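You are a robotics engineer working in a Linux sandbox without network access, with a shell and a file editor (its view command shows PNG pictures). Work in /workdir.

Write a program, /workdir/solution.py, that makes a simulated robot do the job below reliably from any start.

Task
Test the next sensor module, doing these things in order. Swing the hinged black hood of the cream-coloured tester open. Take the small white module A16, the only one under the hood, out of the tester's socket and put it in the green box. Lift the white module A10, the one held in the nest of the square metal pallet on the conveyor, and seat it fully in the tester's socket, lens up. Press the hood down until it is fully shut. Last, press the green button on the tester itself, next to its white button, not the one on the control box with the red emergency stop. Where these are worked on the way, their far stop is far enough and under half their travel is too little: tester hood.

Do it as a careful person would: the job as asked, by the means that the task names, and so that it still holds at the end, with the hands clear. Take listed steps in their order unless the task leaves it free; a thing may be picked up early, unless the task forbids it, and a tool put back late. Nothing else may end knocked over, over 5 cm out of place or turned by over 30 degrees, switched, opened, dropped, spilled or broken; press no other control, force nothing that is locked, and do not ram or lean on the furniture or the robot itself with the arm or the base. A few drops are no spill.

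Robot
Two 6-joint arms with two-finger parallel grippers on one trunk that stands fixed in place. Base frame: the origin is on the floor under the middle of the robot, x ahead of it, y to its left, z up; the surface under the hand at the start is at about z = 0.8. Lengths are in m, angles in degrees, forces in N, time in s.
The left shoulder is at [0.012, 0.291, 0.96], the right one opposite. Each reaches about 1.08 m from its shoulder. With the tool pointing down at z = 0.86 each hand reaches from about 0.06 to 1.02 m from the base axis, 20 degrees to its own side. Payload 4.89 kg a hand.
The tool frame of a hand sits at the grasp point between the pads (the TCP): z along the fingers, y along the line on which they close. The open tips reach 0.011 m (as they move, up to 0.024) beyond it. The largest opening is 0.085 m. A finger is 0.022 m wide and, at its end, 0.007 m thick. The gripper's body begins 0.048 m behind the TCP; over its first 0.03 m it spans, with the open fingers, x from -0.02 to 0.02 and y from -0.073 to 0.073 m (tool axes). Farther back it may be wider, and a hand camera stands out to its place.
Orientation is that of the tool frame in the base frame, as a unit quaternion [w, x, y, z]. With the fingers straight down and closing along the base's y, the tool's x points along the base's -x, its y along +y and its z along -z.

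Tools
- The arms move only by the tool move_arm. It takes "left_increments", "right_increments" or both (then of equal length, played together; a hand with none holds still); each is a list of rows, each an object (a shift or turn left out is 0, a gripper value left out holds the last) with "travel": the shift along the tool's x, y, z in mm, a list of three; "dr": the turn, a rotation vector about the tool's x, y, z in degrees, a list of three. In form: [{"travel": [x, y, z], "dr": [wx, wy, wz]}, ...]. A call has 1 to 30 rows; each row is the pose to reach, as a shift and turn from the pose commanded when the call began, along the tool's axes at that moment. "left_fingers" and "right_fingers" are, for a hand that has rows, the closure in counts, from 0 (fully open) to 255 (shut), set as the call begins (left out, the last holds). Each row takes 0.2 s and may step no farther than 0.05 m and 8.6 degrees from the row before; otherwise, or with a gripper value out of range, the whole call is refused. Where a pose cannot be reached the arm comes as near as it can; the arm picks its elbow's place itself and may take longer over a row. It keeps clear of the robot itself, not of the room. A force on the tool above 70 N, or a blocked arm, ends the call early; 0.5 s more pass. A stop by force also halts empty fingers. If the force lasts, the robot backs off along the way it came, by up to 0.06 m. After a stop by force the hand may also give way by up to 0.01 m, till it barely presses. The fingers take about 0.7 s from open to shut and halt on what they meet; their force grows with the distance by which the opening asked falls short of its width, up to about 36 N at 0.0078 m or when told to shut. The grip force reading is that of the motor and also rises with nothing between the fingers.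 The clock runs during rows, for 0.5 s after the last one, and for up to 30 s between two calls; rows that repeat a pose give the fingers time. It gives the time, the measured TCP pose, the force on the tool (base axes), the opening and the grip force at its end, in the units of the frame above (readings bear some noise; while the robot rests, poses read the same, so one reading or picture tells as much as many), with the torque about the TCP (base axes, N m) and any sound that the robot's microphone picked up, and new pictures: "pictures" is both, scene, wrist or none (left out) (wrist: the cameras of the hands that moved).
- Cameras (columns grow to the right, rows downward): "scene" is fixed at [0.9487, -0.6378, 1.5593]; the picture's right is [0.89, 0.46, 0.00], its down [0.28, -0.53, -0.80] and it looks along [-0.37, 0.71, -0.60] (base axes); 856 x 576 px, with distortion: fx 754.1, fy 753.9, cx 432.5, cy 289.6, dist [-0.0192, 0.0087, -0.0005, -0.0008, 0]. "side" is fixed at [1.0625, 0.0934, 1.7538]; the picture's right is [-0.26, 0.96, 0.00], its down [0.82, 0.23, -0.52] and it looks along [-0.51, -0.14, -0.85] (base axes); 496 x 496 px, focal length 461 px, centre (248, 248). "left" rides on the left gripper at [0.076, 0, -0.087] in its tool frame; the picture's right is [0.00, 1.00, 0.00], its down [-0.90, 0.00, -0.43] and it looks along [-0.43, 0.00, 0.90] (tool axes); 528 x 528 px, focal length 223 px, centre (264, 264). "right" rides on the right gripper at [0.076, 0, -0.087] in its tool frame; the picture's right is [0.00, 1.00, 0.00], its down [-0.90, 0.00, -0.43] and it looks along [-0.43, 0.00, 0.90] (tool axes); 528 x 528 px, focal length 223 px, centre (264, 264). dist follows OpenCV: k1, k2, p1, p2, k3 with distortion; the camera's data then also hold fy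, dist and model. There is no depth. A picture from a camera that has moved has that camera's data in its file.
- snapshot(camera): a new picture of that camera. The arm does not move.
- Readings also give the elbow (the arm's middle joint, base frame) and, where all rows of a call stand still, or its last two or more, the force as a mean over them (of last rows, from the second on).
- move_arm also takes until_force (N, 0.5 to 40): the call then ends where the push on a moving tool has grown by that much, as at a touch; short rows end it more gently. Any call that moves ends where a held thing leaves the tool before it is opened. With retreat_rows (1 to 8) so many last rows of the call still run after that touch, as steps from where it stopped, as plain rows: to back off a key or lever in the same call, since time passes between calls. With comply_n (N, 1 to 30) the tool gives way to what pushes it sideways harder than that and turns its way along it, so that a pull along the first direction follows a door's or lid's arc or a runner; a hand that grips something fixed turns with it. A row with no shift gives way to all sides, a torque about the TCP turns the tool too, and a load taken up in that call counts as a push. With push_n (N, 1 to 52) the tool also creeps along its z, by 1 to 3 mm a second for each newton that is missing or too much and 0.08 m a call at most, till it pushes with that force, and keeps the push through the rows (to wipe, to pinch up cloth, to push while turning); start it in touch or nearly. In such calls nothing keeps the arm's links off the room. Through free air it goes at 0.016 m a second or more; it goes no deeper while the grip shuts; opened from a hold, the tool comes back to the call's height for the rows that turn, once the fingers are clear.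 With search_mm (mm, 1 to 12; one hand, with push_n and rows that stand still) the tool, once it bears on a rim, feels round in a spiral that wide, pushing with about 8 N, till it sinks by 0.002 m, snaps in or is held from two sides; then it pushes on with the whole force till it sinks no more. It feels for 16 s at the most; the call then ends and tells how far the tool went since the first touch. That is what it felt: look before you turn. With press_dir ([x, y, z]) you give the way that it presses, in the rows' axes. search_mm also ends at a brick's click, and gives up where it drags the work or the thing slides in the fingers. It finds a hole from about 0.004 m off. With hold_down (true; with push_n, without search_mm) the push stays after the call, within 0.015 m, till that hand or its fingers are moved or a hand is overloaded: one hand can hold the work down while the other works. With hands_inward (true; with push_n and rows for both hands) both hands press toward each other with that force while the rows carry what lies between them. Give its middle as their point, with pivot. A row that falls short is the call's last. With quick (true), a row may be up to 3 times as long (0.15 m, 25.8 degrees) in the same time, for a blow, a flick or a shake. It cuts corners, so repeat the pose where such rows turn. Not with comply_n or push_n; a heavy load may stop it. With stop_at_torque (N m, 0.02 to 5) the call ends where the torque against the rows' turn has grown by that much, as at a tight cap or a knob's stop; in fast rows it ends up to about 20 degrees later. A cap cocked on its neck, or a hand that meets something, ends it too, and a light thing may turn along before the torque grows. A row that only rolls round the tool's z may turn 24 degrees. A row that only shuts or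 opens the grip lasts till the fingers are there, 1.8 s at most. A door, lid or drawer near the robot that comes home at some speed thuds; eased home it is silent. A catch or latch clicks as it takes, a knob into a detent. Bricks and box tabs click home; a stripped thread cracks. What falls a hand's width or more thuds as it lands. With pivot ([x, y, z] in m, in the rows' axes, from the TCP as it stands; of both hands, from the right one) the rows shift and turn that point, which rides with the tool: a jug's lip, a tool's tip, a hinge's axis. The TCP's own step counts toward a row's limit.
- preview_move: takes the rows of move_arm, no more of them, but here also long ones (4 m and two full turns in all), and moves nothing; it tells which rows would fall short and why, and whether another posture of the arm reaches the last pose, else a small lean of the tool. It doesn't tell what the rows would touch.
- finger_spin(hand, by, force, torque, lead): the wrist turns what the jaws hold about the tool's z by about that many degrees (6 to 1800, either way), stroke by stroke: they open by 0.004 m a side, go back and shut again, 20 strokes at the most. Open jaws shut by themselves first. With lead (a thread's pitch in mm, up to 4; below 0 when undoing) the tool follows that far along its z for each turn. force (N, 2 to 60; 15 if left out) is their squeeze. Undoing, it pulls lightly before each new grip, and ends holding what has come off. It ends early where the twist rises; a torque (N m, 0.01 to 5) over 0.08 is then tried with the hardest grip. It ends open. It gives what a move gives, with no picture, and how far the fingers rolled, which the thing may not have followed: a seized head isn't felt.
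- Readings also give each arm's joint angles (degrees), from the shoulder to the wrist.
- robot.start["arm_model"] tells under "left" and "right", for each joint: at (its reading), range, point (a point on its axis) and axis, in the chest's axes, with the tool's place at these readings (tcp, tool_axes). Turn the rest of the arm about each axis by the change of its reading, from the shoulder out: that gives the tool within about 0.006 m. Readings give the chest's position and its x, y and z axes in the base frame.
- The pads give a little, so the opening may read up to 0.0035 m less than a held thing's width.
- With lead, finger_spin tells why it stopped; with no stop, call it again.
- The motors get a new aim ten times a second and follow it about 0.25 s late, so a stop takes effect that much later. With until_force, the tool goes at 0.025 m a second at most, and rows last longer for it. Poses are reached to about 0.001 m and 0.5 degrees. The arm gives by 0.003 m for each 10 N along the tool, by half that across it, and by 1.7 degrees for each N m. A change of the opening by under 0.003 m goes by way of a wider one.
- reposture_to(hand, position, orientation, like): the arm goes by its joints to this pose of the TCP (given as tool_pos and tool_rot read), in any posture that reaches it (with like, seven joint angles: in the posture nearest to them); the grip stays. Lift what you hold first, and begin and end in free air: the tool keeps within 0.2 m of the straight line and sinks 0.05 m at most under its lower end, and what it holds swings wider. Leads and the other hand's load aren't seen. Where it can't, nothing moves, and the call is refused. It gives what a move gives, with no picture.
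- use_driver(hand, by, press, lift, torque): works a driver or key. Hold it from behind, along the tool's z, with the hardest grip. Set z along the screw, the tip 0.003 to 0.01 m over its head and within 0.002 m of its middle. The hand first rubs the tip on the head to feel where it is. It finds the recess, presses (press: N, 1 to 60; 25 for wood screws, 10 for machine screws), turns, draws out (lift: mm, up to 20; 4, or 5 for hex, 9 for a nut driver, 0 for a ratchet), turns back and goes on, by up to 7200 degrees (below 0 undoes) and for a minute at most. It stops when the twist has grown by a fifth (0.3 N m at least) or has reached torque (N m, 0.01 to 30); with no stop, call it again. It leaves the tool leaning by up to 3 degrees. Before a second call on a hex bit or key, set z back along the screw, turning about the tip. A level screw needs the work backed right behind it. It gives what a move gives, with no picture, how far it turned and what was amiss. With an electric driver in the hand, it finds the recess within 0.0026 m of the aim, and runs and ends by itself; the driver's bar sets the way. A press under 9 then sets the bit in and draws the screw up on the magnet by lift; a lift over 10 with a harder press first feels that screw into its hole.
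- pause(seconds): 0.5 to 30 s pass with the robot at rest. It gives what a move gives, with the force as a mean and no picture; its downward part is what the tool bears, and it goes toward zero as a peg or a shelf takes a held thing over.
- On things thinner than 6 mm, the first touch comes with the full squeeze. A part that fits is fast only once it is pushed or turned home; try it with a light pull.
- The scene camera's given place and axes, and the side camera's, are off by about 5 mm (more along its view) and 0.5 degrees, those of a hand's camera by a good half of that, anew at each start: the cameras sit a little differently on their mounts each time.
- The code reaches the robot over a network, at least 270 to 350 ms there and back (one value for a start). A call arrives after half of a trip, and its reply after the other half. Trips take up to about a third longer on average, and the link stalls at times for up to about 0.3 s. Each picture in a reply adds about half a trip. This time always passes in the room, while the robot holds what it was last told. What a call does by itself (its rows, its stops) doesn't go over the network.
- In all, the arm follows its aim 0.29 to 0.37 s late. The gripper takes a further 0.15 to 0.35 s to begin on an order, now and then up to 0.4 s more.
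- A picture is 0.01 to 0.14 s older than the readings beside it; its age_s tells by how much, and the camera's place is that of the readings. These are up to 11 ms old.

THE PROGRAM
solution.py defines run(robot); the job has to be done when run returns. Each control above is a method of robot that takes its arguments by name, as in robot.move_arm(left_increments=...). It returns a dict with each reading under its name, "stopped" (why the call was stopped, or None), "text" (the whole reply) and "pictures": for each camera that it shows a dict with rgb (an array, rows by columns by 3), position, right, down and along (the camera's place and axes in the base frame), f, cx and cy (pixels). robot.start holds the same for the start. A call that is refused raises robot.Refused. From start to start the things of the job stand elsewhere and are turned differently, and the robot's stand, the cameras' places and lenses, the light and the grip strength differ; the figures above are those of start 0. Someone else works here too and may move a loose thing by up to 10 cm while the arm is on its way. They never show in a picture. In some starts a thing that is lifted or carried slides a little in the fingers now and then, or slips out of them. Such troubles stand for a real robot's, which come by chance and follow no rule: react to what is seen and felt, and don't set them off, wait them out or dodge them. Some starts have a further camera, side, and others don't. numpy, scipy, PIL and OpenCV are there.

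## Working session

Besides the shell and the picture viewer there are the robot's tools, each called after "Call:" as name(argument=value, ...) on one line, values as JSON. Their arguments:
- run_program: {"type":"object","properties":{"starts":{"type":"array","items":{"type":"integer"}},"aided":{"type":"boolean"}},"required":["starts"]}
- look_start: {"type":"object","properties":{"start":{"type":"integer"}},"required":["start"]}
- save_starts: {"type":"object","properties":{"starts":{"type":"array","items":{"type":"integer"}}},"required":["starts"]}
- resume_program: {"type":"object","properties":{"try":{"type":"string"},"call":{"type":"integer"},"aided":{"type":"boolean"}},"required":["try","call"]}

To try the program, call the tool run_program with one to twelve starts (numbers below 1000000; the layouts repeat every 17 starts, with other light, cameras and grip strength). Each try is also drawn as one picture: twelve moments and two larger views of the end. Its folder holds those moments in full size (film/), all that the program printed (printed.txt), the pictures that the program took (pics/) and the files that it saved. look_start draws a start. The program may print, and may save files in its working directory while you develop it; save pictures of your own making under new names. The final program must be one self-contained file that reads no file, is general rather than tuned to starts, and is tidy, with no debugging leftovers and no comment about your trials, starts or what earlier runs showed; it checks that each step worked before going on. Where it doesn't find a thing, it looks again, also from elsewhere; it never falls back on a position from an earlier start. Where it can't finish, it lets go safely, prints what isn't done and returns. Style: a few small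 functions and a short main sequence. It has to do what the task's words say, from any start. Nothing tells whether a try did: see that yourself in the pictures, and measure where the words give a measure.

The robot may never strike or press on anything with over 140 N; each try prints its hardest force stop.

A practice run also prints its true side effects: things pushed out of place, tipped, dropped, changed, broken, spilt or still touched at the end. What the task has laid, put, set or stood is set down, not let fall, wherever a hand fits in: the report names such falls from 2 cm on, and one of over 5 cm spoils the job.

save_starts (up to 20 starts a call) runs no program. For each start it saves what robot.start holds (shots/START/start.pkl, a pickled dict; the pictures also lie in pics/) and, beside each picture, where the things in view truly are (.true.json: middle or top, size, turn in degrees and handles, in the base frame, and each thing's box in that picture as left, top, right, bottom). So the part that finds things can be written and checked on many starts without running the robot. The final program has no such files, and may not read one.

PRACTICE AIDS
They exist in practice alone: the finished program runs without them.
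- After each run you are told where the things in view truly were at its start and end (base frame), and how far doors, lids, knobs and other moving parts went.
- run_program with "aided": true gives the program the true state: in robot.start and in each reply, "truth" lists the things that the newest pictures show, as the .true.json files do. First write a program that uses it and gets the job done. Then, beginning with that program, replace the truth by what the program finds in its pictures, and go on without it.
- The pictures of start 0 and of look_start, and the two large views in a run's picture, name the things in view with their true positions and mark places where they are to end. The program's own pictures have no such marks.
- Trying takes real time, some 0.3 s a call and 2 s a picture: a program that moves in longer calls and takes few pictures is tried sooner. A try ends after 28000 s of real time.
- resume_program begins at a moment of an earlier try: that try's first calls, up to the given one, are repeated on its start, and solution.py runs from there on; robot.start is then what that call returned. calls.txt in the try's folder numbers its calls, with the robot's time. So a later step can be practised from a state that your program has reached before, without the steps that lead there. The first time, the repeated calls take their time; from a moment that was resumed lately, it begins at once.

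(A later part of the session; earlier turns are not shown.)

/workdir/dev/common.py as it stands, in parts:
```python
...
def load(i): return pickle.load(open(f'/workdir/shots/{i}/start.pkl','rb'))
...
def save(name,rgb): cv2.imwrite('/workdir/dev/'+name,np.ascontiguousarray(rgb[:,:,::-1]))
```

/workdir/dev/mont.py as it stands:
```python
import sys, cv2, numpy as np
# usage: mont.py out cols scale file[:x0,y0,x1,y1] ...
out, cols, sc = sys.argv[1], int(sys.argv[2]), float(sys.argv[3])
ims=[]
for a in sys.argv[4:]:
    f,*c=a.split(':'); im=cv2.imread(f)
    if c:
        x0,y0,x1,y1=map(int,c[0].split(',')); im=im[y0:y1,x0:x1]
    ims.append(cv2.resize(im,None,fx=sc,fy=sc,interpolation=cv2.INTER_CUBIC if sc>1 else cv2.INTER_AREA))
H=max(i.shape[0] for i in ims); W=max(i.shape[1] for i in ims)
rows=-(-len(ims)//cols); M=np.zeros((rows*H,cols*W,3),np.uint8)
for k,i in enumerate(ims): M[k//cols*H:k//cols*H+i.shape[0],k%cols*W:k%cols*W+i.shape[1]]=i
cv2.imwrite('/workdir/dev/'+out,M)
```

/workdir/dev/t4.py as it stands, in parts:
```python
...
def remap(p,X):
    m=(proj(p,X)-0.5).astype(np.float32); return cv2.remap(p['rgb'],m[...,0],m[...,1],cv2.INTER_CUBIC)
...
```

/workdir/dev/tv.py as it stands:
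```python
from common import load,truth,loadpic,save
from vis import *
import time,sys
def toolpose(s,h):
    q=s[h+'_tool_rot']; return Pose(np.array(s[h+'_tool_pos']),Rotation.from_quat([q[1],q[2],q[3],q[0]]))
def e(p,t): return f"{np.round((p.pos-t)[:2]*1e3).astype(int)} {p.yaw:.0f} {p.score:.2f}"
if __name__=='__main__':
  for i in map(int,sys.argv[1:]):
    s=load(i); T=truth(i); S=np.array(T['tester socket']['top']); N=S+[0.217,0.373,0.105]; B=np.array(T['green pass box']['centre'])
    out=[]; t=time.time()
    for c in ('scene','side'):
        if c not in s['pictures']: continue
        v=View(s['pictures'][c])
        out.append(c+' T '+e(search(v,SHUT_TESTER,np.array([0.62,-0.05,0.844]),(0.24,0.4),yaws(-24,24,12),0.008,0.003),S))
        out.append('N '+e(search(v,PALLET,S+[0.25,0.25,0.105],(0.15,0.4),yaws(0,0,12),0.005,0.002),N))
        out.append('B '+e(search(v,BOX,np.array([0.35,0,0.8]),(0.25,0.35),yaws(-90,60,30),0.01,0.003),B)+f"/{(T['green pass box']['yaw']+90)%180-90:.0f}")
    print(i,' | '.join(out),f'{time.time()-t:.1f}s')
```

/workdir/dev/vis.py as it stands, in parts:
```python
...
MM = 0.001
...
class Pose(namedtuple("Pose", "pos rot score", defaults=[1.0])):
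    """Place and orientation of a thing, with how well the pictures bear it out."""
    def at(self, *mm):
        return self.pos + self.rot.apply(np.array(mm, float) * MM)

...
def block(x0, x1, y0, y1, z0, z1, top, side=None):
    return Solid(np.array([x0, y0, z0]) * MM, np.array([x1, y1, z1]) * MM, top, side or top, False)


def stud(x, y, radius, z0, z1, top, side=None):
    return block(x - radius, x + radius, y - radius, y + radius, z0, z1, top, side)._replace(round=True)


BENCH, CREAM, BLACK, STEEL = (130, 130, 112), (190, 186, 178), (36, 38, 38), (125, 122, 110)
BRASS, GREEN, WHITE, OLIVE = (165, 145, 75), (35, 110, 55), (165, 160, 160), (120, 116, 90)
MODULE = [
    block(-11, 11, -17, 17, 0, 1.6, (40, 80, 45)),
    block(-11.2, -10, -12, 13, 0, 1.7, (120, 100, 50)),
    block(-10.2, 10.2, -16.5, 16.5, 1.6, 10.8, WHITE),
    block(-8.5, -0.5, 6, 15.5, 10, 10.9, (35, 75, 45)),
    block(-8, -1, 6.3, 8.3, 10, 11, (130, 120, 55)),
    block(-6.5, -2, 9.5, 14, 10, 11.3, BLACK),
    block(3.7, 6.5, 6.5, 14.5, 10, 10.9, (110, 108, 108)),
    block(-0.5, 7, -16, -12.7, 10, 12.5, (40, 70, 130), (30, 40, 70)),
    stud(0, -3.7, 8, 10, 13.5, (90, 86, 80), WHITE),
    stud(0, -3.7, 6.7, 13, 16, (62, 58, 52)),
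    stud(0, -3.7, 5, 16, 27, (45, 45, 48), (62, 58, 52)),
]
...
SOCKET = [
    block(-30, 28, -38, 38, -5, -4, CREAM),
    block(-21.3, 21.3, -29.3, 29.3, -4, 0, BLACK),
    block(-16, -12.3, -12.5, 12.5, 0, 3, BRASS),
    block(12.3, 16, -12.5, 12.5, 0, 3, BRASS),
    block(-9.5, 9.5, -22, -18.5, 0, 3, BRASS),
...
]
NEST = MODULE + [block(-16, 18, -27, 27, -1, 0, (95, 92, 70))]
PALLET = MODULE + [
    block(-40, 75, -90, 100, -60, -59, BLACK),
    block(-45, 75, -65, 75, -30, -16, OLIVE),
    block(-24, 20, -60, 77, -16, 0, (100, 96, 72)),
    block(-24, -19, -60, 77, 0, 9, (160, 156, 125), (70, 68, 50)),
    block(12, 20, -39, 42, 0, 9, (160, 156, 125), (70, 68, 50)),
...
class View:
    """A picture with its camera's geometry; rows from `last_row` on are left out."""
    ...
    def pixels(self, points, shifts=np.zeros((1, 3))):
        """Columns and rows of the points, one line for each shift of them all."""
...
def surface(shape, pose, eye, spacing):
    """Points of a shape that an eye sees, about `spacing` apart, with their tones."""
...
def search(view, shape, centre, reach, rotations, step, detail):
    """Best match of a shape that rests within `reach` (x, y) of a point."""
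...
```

```bash
cd /workdir; cat dev/tv3.py; nproc; free -g; cat shots/0/pics/000_scene.true.json | python3 -c "
import json,sys
d=json.load(sys.stdin)
for t in d['things']: print(t)
"
```

```text
from tv import *
from ba import NOM
def wrist(f,start,h,last=292):
    s=load(start); off,sc=camera_offset(s['pictures'][h],toolpose(s,h),s[h+'_opening'])
    p=loadpic(f); C=np.array([p['right'],p['down'],p['along']]); T=Rotation.from_matrix(C.T@NOM)
    tool=Pose(p['position']-T.apply([0.076,0,-0.087]),T)
    v=View(p,T.apply(off)); v.last_row=last and int(v.pixels(tool.at(11,0,22)[None])[1][0,0])-2 or 527
    return v,tool
def e(p,t): return f"{np.round((p.pos-t)*1e3,1)} {p.yaw:.1f} {p.score:.2f}"
if __name__=='__main__':
  d='../runs/004_start0/pics/'; S=np.array([0.672,-0.105,0.844]); N=S+[0.217,0.373,0.105]
  for f in ('036_right','038_right','023_right','059_left','../../003_start0/pics/016_right','../../003_start0/pics/018_right'):
    v,_=wrist(d+f+'.png',0,f.split('_')[-1])
    for nm,sh in (('empty',SOCKET),('full',SOCKET+MODULE)):
        p=search(v,sh,S+0.003*X,(0.012,0.012),yaws(0,0,1),0.002,0.0007); q=refine(v,sh,p,0.0007,(X,Y,(v.eye-S)/np.linalg.norm(v.eye-S)))
        print(f[-9:],v.last_row,nm,e(p,S),' 3d',e(q,S))
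  for f,st,n in ((d+'041_left',0,N),(d+'043_left',0,N),(d+'048_left',0,N),('../runs/002_start1/pics/013_left',1,N+[-.05,.05,0]),('../runs/002_start1/pics/014_left',1,N+[-.05,.05,0]),('../runs/002_start1/pics/015_left',1,N+[-.05,.05,0])):
    v,_=wrist(f+'.png',st,'left'); p=search(v,NEST,n+0.003*X,(0.03,0.03),yaws(-10,10,10),0.002,0.0006)
    print(f[-8:],v.last_row,e(p,n),' 3d',e(refine(v,NEST,p,0.0006,(X,Y,(v.eye-n)/np.linalg.norm(v.eye-n))),n))
  for f,st,n in (('../runs/003_start0/pics/002_right',0,S),('../runs/002_start1/pics/003_right',1,S+[-.05,.05,0]),('../runs/002_start1/pics/005_right',1,S+[-.05,.05,0]),('../runs/002_start1/pics/007_right',1,S+[-.05,.05,0])):
    v,_=wrist(f+'.png',st,'right'); p=search(v,SHUT_TESTER,n+0.003*X,(0.03,0.03),yaws(0,0,10),0.004,0.0015)
    print(f[-9:],v.last_row,e(p,n),' 3d',e(refine(v,SHUT_TESTER,p,0.0015,(X,Y,Z)),n))
  HIDE=(-1,-1,-1)
  for f in ('047_left','048_left','050_left','052_left','053_left','054_left','055_left','056_left','030_right','031_right','032_right'):
    v,tool=wrist(d+f+'.png',0,f[4:],0)
    sh=MODULE+[block(-13,13,-30,-16,0,45,HIDE),block(-13,13,16,30,0,45,HIDE)]
    ax=tool.rot.apply(Y); best=[]
    for a in (0,):
        p=Pose(tool.at(0,0,27),turn(ax,a)*tool.rot*turn(Y,180))
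        p=refine(v,sh,p,0.0005,(tool.rot.apply(X),ax,tool.rot.apply([-0.6,0,0.8])),ax); best.append(p)
    p=max(best,key=lambda p:p.score)
    print(f,(tool.local(p.pos)*1e3).round(1),np.degrees((tool.rot.inv()*p.rot*turn(Y,180)).as_rotvec()).round(1),round(p.score,2))
2
               total        used        free      shared  buff/cache   available
Mem:               3           0           3           0           0           3
Swap:              0           0           0
{'name': 'tester hood', 'centre': [0.668, -0.105, 0.868], 'handles': [[0.613, -0.105, 0.872]], 'moves': 'turns', 'axis': [0.0, 1.0, 0.0], 'pivot': [0.711, 0.2, 0.844], 'now': -0.0, 'shut_open': [0.0, 105.0], 'box': [375, 417, 476, 510]}
{'name': 'green pass box', 'centre': [0.39, -0.015, 0.817], 'size': [0.084, 0.115, 0.034], 'yaw': -10.0, 'tilt': 0, 'foot_top_z': [0.8, 0.834], 'box': [236, 330, 334, 411]}
{'name': 'sensor module', 'centre': [0.889, 0.268, 0.963], 'size': [0.034, 0.022, 0.027], 'yaw': -90.0, 'tilt': 0, 'foot_top_z': [0.949, 0.976], 'box': [687, 271, 710, 294]}
{'name': 'tester socket', 'top': [0.672, -0.105, 0.844], 'size': [0.037, 0.025], 'yaw': -90.0}
{'name': 'test button', 'centre': [0.542, -0.155, 0.843], 'handles': [[0.542, -0.155, 0.847]], 'moves': 'slides', 'axis': [0.0, 0.0, -1.0], 'now': -0.0, 'shut_open': [0.0, 0.003], 'box': [310, 455, 324, 467]}
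{'name': 'emergency stop button', 'centre': [0.56, -0.372, 0.881], 'handles': [[0.56, -0.372, 0.883]], 'moves': 'slides', 'axis': [0.0, 0.0, -1.0], 'now': 0.0, 'shut_open': [0.0, 0.007], 'box': [192, 577, 219, 582]}
{'name': 'feed button', 'centre': [0.544, -0.305, 0.855], 'handles': [[0.544, -0.305, 0.859]], 'moves': 'slides', 'axis': [0.0, 0.0, -1.0], 'now': -0.0, 'shut_open': [0.0, 0.003], 'box': [229, 542, 247, 559]}
{'name': 'return button', 'centre': [0.544, -0.252, 0.855], 'handles': [[0.544, -0.252, 0.859]], 'moves': 'slides', 'axis': [0.0, 0.0, -1.0], 'now': -0.0, 'shut_open': [0.0, 0.003], 'box': [260, 507, 277, 522]}
{'name': 'nest switch', 'centre': [0.595, -0.25, 0.861], 'handles': [[0.595, -0.25, 0.867]], 'moves': 'turns', 'axis': [0.0, 0.0, -1.0], 'pivot': [0.595, -0.25, 0.852], 'now': 0.0, 'shut_open': [0.0, 90.0], 'box': [294, 515, 319, 543]}
{'name': 'main switch', 'centre': [0.65, -0.372, 0.862], 'handles': [[0.65, -0.372, 0.868]], 'moves': 'turns', 'axis': [0.0, 0.0, -1.0], 'pivot': [0.65, -0.372, 0.854], 'now': 90.0, 'shut_open': [0.0, 90.0]}
{'name': 'store button', 'centre': [0.542, -0.122, 0.843], 'handles': [[0.542, -0.122, 0.847]], 'moves': 'slides', 'axis': [0.0, 0.0, -1.0], 'now': -0.0, 'shut_open': [0.0, 0.003], 'box': [326, 437, 339, 448]}
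{'name': 'sensor module', 'centre': [0.567, 0.131, 0.819], 'size': [0.034, 0.022, 0.027], 'yaw': -89.0, 'tilt': 0, 'foot_top_z': [0.805, 0.832], 'box': [430, 339, 453, 362]}
{'name': 'sensor module', 'centre': [0.568, 0.077, 0.819], 'size': [0.034, 0.022, 0.027], 'yaw': -89.0, 'tilt': 0, 'foot_top_z': [0.805, 0.832], 'box': [414, 361, 437, 385]}
{'name': 'sensor module', 'centre': [0.569, 0.023, 0.819], 'size': [0.034, 0.022, 0.027], 'yaw': -89.0, 'tilt': 0, 'foot_top_z': [0.805, 0.832], 'box': [396, 384, 421, 409]}
{'name': 'trim dial', 'centre': [0.55, -0.068, 0.849], 'handles': [[0.55, -0.068, 0.855]], 'moves': 'turns', 'axis': [0.0, 0.0, -1.0], 'pivot': [0.55, -0.068, 0.84], 'now': 0.0, 'shut_open': [-90.0, 90.0], 'box': [351, 404, 370, 425]}
{'name': 'sensor module', 'centre': [0.621, 0.133, 0.819], 'size': [0.034, 0.022, 0.027], 'yaw': -89.0, 'tilt': 0, 'foot_top_z': [0.805, 0.832], 'box': [463, 350, 485, 373]}
```

View /workdir/runs/006_start5/pics/036_scene.png

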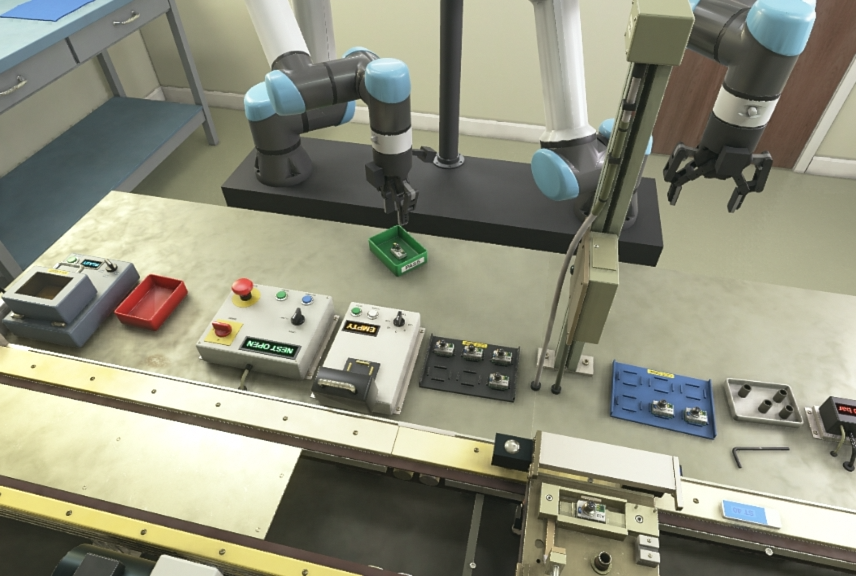

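```bash
cd /workdir/dev; d=../runs/006_start5/pics; python3 mont.py a.png 3 1.0 $d/040_left.png $d/042_left.png $d/046_left.png $d/058_left.png $d/061_left.png $d/063_left.png $d/067_left.png $d/082_right.png $d/087_right.png
```

```text
(no output)
```

View /workdir/dev/a.png

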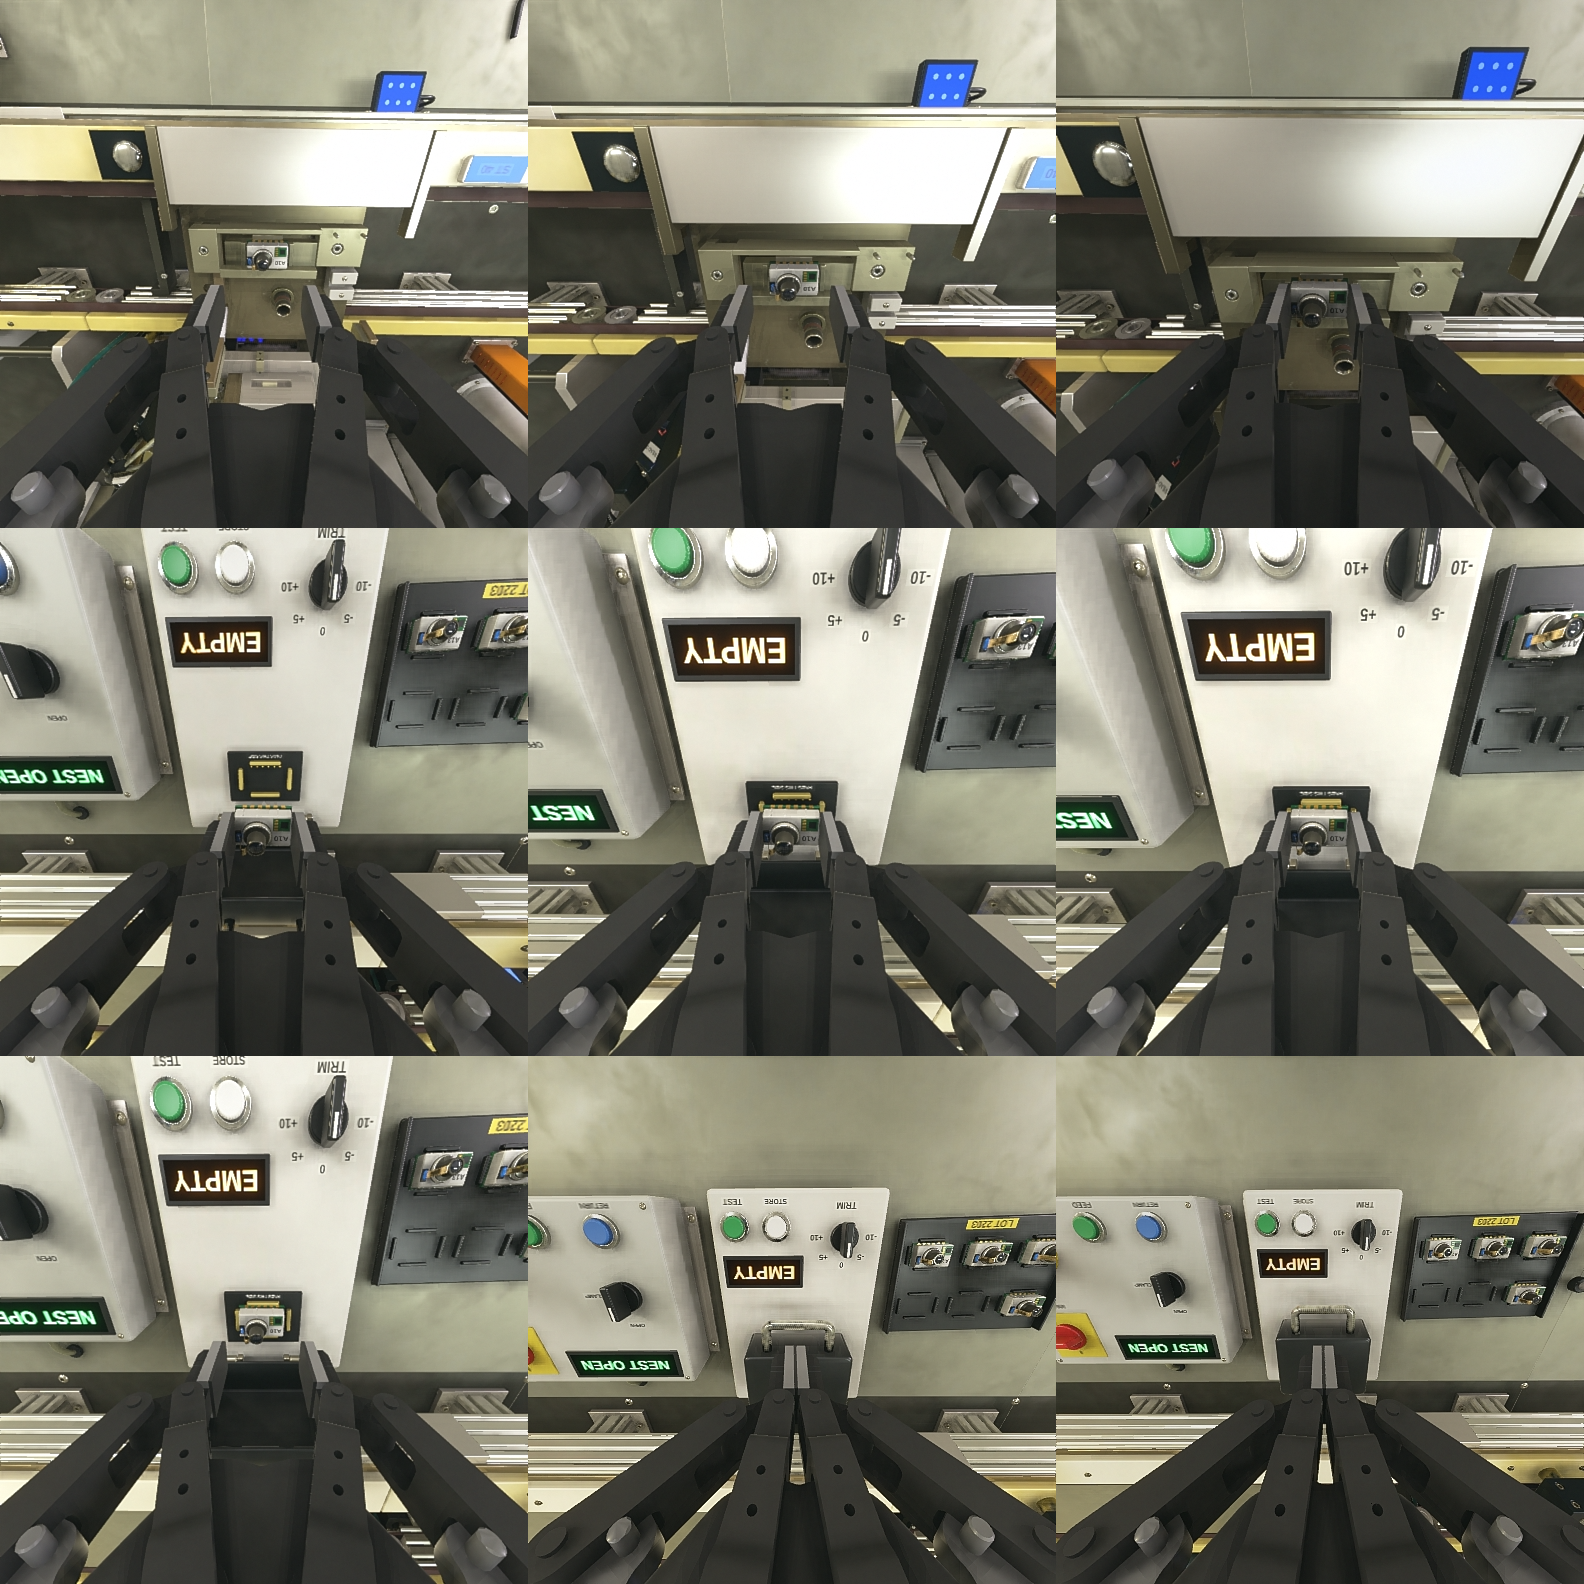

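```bash
cd /workdir/dev; cat > lk.py <<'EOF'
import pickle, glob, sys
from vis import *
from common import save
def look(run, n, past=True):
    e = pickle.load(open(f'/workdir/runs/{run}/look{n:02d}.pkl','rb'))
    p = dict(e['pic']); p['rgb'] = cv2.imdecode(np.frombuffer(p['rgb'], np.uint8), 1)
    tool = Pose(e['tool'][0], Rotation.from_quat(e['tool'][1]))
    v = View(p, tool.rot.apply(e['offset']))
    if not past: v.last_row = v.pixels(tool.at(11,0,22)[None])[1].item()
    return v, tool, e
def ortho(v, pose, hx, hy, res):
    xs, ys = np.arange(-hx, hx+res/2, res), np.arange(-hy, hy+res/2, res)
    P = np.stack([*np.meshgrid(xs, ys, indexing='ij'), np.zeros((len(xs), len(ys)))], -1).reshape(-1,3)*MM
    u, w = v.pixels(pose.pos + pose.rot.apply(P))
    return cv2.remap(v.rgb, u.reshape(len(xs),-1), w.reshape(len(xs),-1), cv2.INTER_CUBIC)
def tile(ims, cols):
    H=max(i.shape[0] for i in ims); W=max(i.shape[1] for i in ims)
    M=np.zeros((-(-len(ims)//cols)*H,cols*W,3),np.uint8)
    for k,i in enumerate(ims): M[k//cols*H:k//cols*H+i.shape[0],k%cols*W:k%cols*W+i.shape[1]]=i
    return M
I = Rotation.identity()
EOF
cat > t7.py <<'EOF'
from lk import *
S={'006_start5':(0.672,-0.005),'006_start0':(0.672,-0.105),'006_start2':None}
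ims=[]
for run in ('006_start5','006_start0'):
    T=Pose(np.array([*S[run],0.844]),I)
    for n in (0,1,2,3,14,15,17,18):
        try: v,tool,e=look(run,n)
        except FileNotFoundError: continue
        ims.append(ortho(v,Pose(T.at(-93.5,-28,-2),I),16,38,0.25)[::-1,::-1])
save('a.png',tile(ims,4))
EOF
python3 t7.py; grep -A3 "FIT nest" ../runs/006_start0/printed.txt; tail -5 ../runs/006_start0/printed.txt; tail -8 ../runs/006_start2/printed.txt
```

```text
  FIT nest [0.8901 0.2681 0.949 ] yaw 1.4 score 0.63
t=77.5 l [0.8901 0.2681 0.999 ] err [-1.3  1.6  0.5] [-0.2 -0.1  0. ] F [0.0, 0.3, -0.3] w 0.0468  
  LOOK 8 [([-0.1, -1.6, 36.5], [0.889, 0.268, 0.963], -90.0, 0)]
t=80.5 l [0.8901 0.2681 0.976 ] err [0.2 0.3 4.3] [-0.3 -0.1  0.1] F [-0.1, 0.8, 0.7] w 0.0468  stopped in row 8 (left hand): TOUCH
  LOOK 8 [([-0.1, -1.6, 36.5], [0.889, 0.268, 0.963], -90.0, 0)]
t=80.5 l [0.8901 0.2681 0.976 ] err [0.2 0.3 4.3] [-0.3 -0.1  0.1] F [-0.1, 0.8, 0.7] w 0.0468  stopped in row 8 (left hand): TOUCH
t=83.7 l [0.8903 0.2684 0.9803] err [-0.2 -2.9  4.5] [-0.2 -0.1 -0.1] F [-0.2, -7.9, 8.8] w 0.0186  
  LOOK 9 [([1.1, 4.7, 21.7], [0.889, 0.27, 0.963], -90.0, 1)]
BAD GRIP
  LOOK 7 [([6.0, 3.0, 70.3], [0.839, 0.318, 0.963], -90.0, 0)]
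  FIT nest [0.8399 0.3181 0.949 ] yaw 1.7 score 0.63
t=79.2 l [0.8399 0.3181 0.999 ] err [ 0.5  1.4 -0.2] [ 0.1 -0.1  0.3] F [-0.6, 0.3, 0.0] w 0.0464  
  LOOK 8 [([1.5, -1.5, 35.8], [0.839, 0.318, 0.963], -90.0, 0)]
t=82.3 l [0.8399 0.3181 0.976 ] err [0.5 1.5 4.5] [ 0.  -0.1  0.3] F [1.0, -0.4, 2.0] w 0.0464  stopped in row 8 (left hand): TOUCH
t=84.8 l [0.8404 0.3196 0.9805] err [-0.3 -3.6  4.2] [-0.5 -0.2 -0.2] F [-0.4, -7.7, 8.9] w 0.0185  
  LOOK 9 [([2.1, 5.2, 21.6], [0.838, 0.321, 0.963], -90.0, 0)]
BAD GRIP
```

View /workdir/dev/a.png

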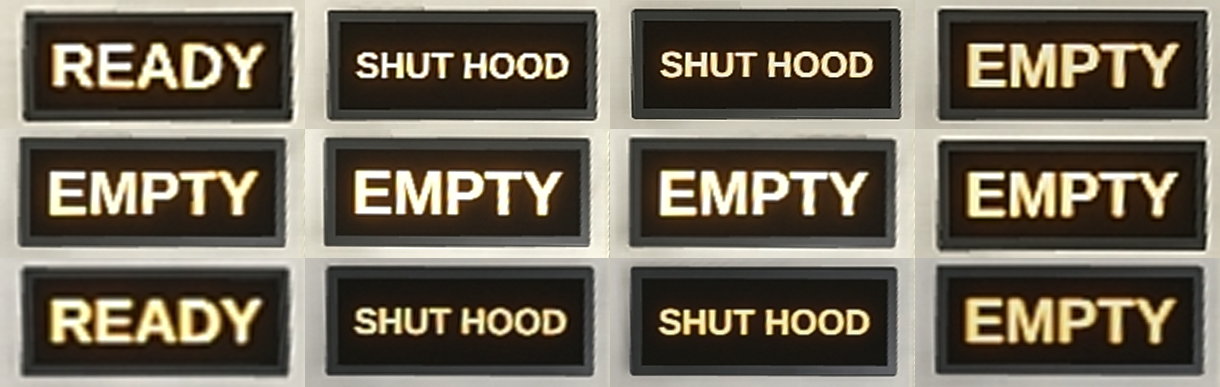

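```bash
cd /workdir/dev; cat > t8.py <<'EOF'
from lk import *
N={'006_start5':(0.889,0.368),'006_start0':(0.889,0.268),'006_start2':(0.839,0.318)}
def paint(v,shape,pose):
    out=v.rgb.copy()
    return out
ims=[]
def model(v,shape,pose,box,sc):
    x0,y0,x1,y1=box
    im=cv2.resize(v.rgb[y0:y1,x0:x1],None,fx=sc,fy=sc,interpolation=cv2.INTER_CUBIC); m=np.zeros_like(im)
    P,t=surface(shape,pose,v.eye,0.00008)
    mix=np.array([[1/3,1.3,0.5],[1/3,-1.3,0.5],[1/3,0,-1]]); col=np.clip(np.exp(t@np.linalg.inv(mix))-25,0,255)
    u,w=v.pixels(P); u=((u[0]+.5-x0)*sc).astype(int); w=((w[0]+.5-y0)*sc).astype(int); k=(u>=0)&(u<m.shape[1])&(w>=0)&(w<m.shape[0])
    m[w[k],u[k]]=col[k]; m=cv2.dilate(m,np.ones((2,2),np.uint8))
    e=cv2.Canny(m,30,60)>0; o=im.copy(); o[e]=(255,0,0)
    return [im,m,o]
if __name__=='__main__':
  for run,n in (('006_start5',8),('006_start0',8),('006_start2',7)):
    v,tool,e=look(run,n); p=Pose(np.array([*N[run],0.949]),I)
    u,w=[int(a.item()) for a in v.pixels(p.at(0,0,10)[None])]
    ims+=model(v,NEST,p,(u-42,w-32,u+42,w+32),6)
  save('a.png',tile(ims,3))
EOF
python3 t8.py
```

```text
(no output)
```

View /workdir/dev/a.png

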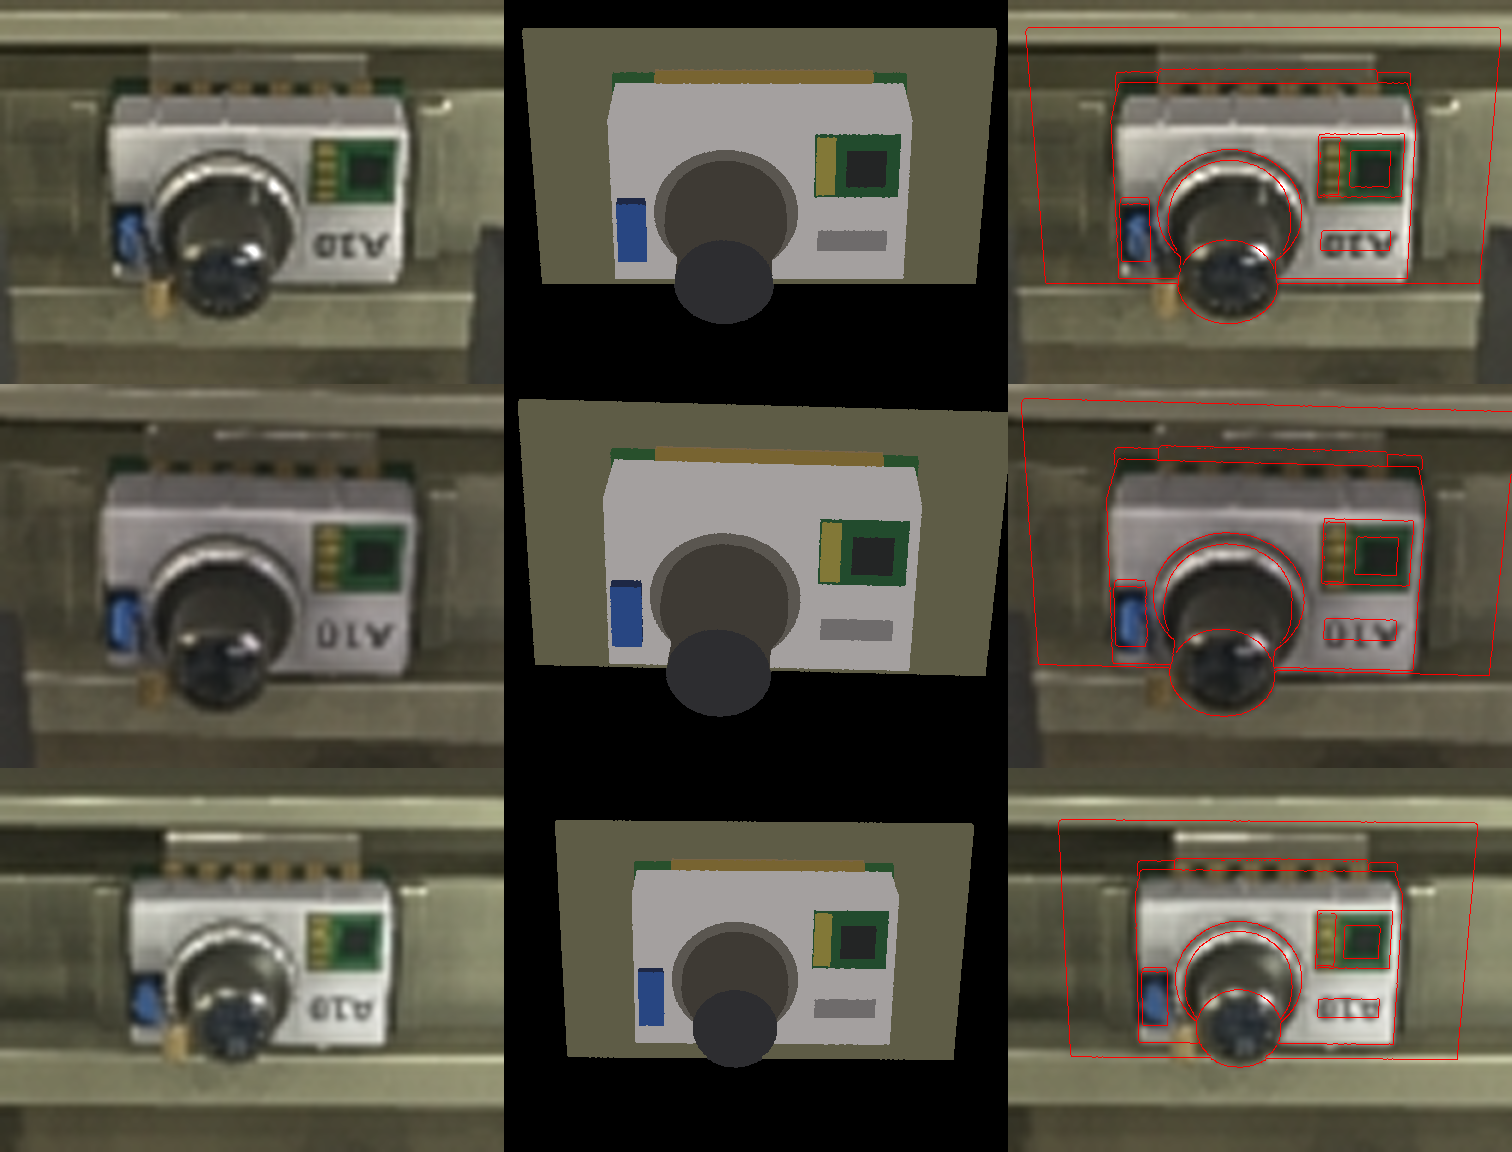

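```bash
cd /workdir/dev; python3 - <<'EOF'
s=open('vis.py').read()
s=s.replace("block(-10.2, 10.2, -16.5, 16.5, 1.6, 10.8, WHITE),","block(-9.6, 10.2, -16.5, 16.5, 1.6, 10.8, WHITE, (120, 116, 112)),")
s=s.replace("block(-11.2, -10, -12, 13, 0, 1.7, (120, 100, 50)),","block(-11.2, -9.6, -12, 13, 0, 1.7, (100, 85, 45)),")
s=s.replace("""    block(-8.5, -0.5, 6, 15.5, 10, 10.9, (35, 75, 45)),
    block(-8, -1, 6.3, 8.3, 10, 11, (130, 120, 55)),
    block(-6.5, -2, 9.5, 14, 10, 11.3, BLACK),""","""    block(-8, -0.2, 6, 15.5, 10, 10.9, (35, 75, 45)),
    block(-7.5, -0.7, 6.3, 8.3, 10, 11, (120, 115, 55)),
    block(-6, -1.6, 9.8, 14.3, 10, 11.3, BLACK),""")
s=s.replace("""    stud(0, -3.7, 8, 10, 13.5, (90, 86, 80), WHITE),
    stud(0, -3.7, 6.7, 13, 16, (62, 58, 52)),
    stud(0, -3.7, 5, 16, 27, (45, 45, 48), (62, 58, 52)),""","""    stud(0, -3.7, 8, 10, 13.5, WHITE, (100, 96, 90)),
    stud(0, -3.7, 7, 13, 16, (55, 52, 46)),
    stud(0, -3.7, 5, 16, 26.5, (45, 45, 48), (55, 52, 46)),""")
s=s.replace("NEST = MODULE + [block(-16, 18, -27, 27, -1, 0, (95, 92, 70))]","""NEST = MODULE + [
    block(-19, -10, -30, 30, -1, 0, (62, 60, 45)),
    block(-10, 12, -30, 30, -1, 0, (105, 105, 78)),
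    block(12, 18, -30, 30, 0, 9, (125, 125, 95), (80, 78, 58)),
]""")
open('vis.py','w').write(s)
EOF
cat > t9.py <<'EOF'
from lk import *
N={'006_start5':(0.889,0.368),'006_start0':(0.889,0.268),'006_start2':(0.839,0.318)}
def e(p,t): return f"{np.round((p.pos-t)*1e3,1)[:2]} {p.yaw:5.1f} {p.score:.2f}"
for run in N:
    n=np.array([*N[run],0.949]); S=n-[0.217,0.373,0.105]
    for k in (7,8):
        v,tool,_=look(run,k,True); v2,_,_=look(run,k,False)
        print(run,k,'nest',e(search(v,NEST,n+0.003*X,(0.02,0.02),[I],0.002,0.0006),n),'| cut',e(search(v2,NEST,n+0.003*X,(0.02,0.02),[I],0.002,0.0006),n), '| pallet',e(search(v2,PALLET,n+0.003*X,(0.02,0.02),[I],0.004,0.0012),n))
    v,_,_=look(run,1,False); print(run,'socket',e(search(v,SOCKET+MODULE,S+0.003*X,(0.012,0.012),[I],0.002,0.0007),S))
EOF
python3 t9.py; python3 t8.py
```

```text
006_start5 7 nest [1.1 0.3]   0.7 0.58 | cut [1.1 0.3]   0.7 0.58 | pallet [ 1.4 -0.2]   1.1 0.75
006_start5 8 nest [1.1 0.3]   2.1 0.53 | cut [1.5 0.5]   4.6 0.41 | pallet [ 1.2 -0.3]   1.0 0.75
006_start5 socket [ 0.  -0.4]   0.1 0.87
006_start0 7 nest [1.1 0.1]   0.6 0.63 | cut [1.1 0.1]   0.6 0.63 | pallet [ 1.1 -0.6]   1.3 0.73
006_start0 8 nest [1.3 0.2]   2.7 0.58 | cut [-13.1 -18.4]  -5.0 0.43 | pallet [ 1.4 -1. ]   1.1 0.72
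006_start0 socket [ 0.7 -0.1]  -0.0 0.87
006_start2 7 nest [0.9 0.1]   1.0 0.60 | cut [0.9 0.1]   1.0 0.60 | pallet [ 0.9 -0.6]   1.1 0.73
006_start2 8 nest [1.  0.2]   2.5 0.56 | cut [1.4 0.5]   5.6 0.43 | pallet [ 1.2 -0.8]   0.9 0.74
006_start2 socket [ 0.5 -0.3]   0.7 0.88
```

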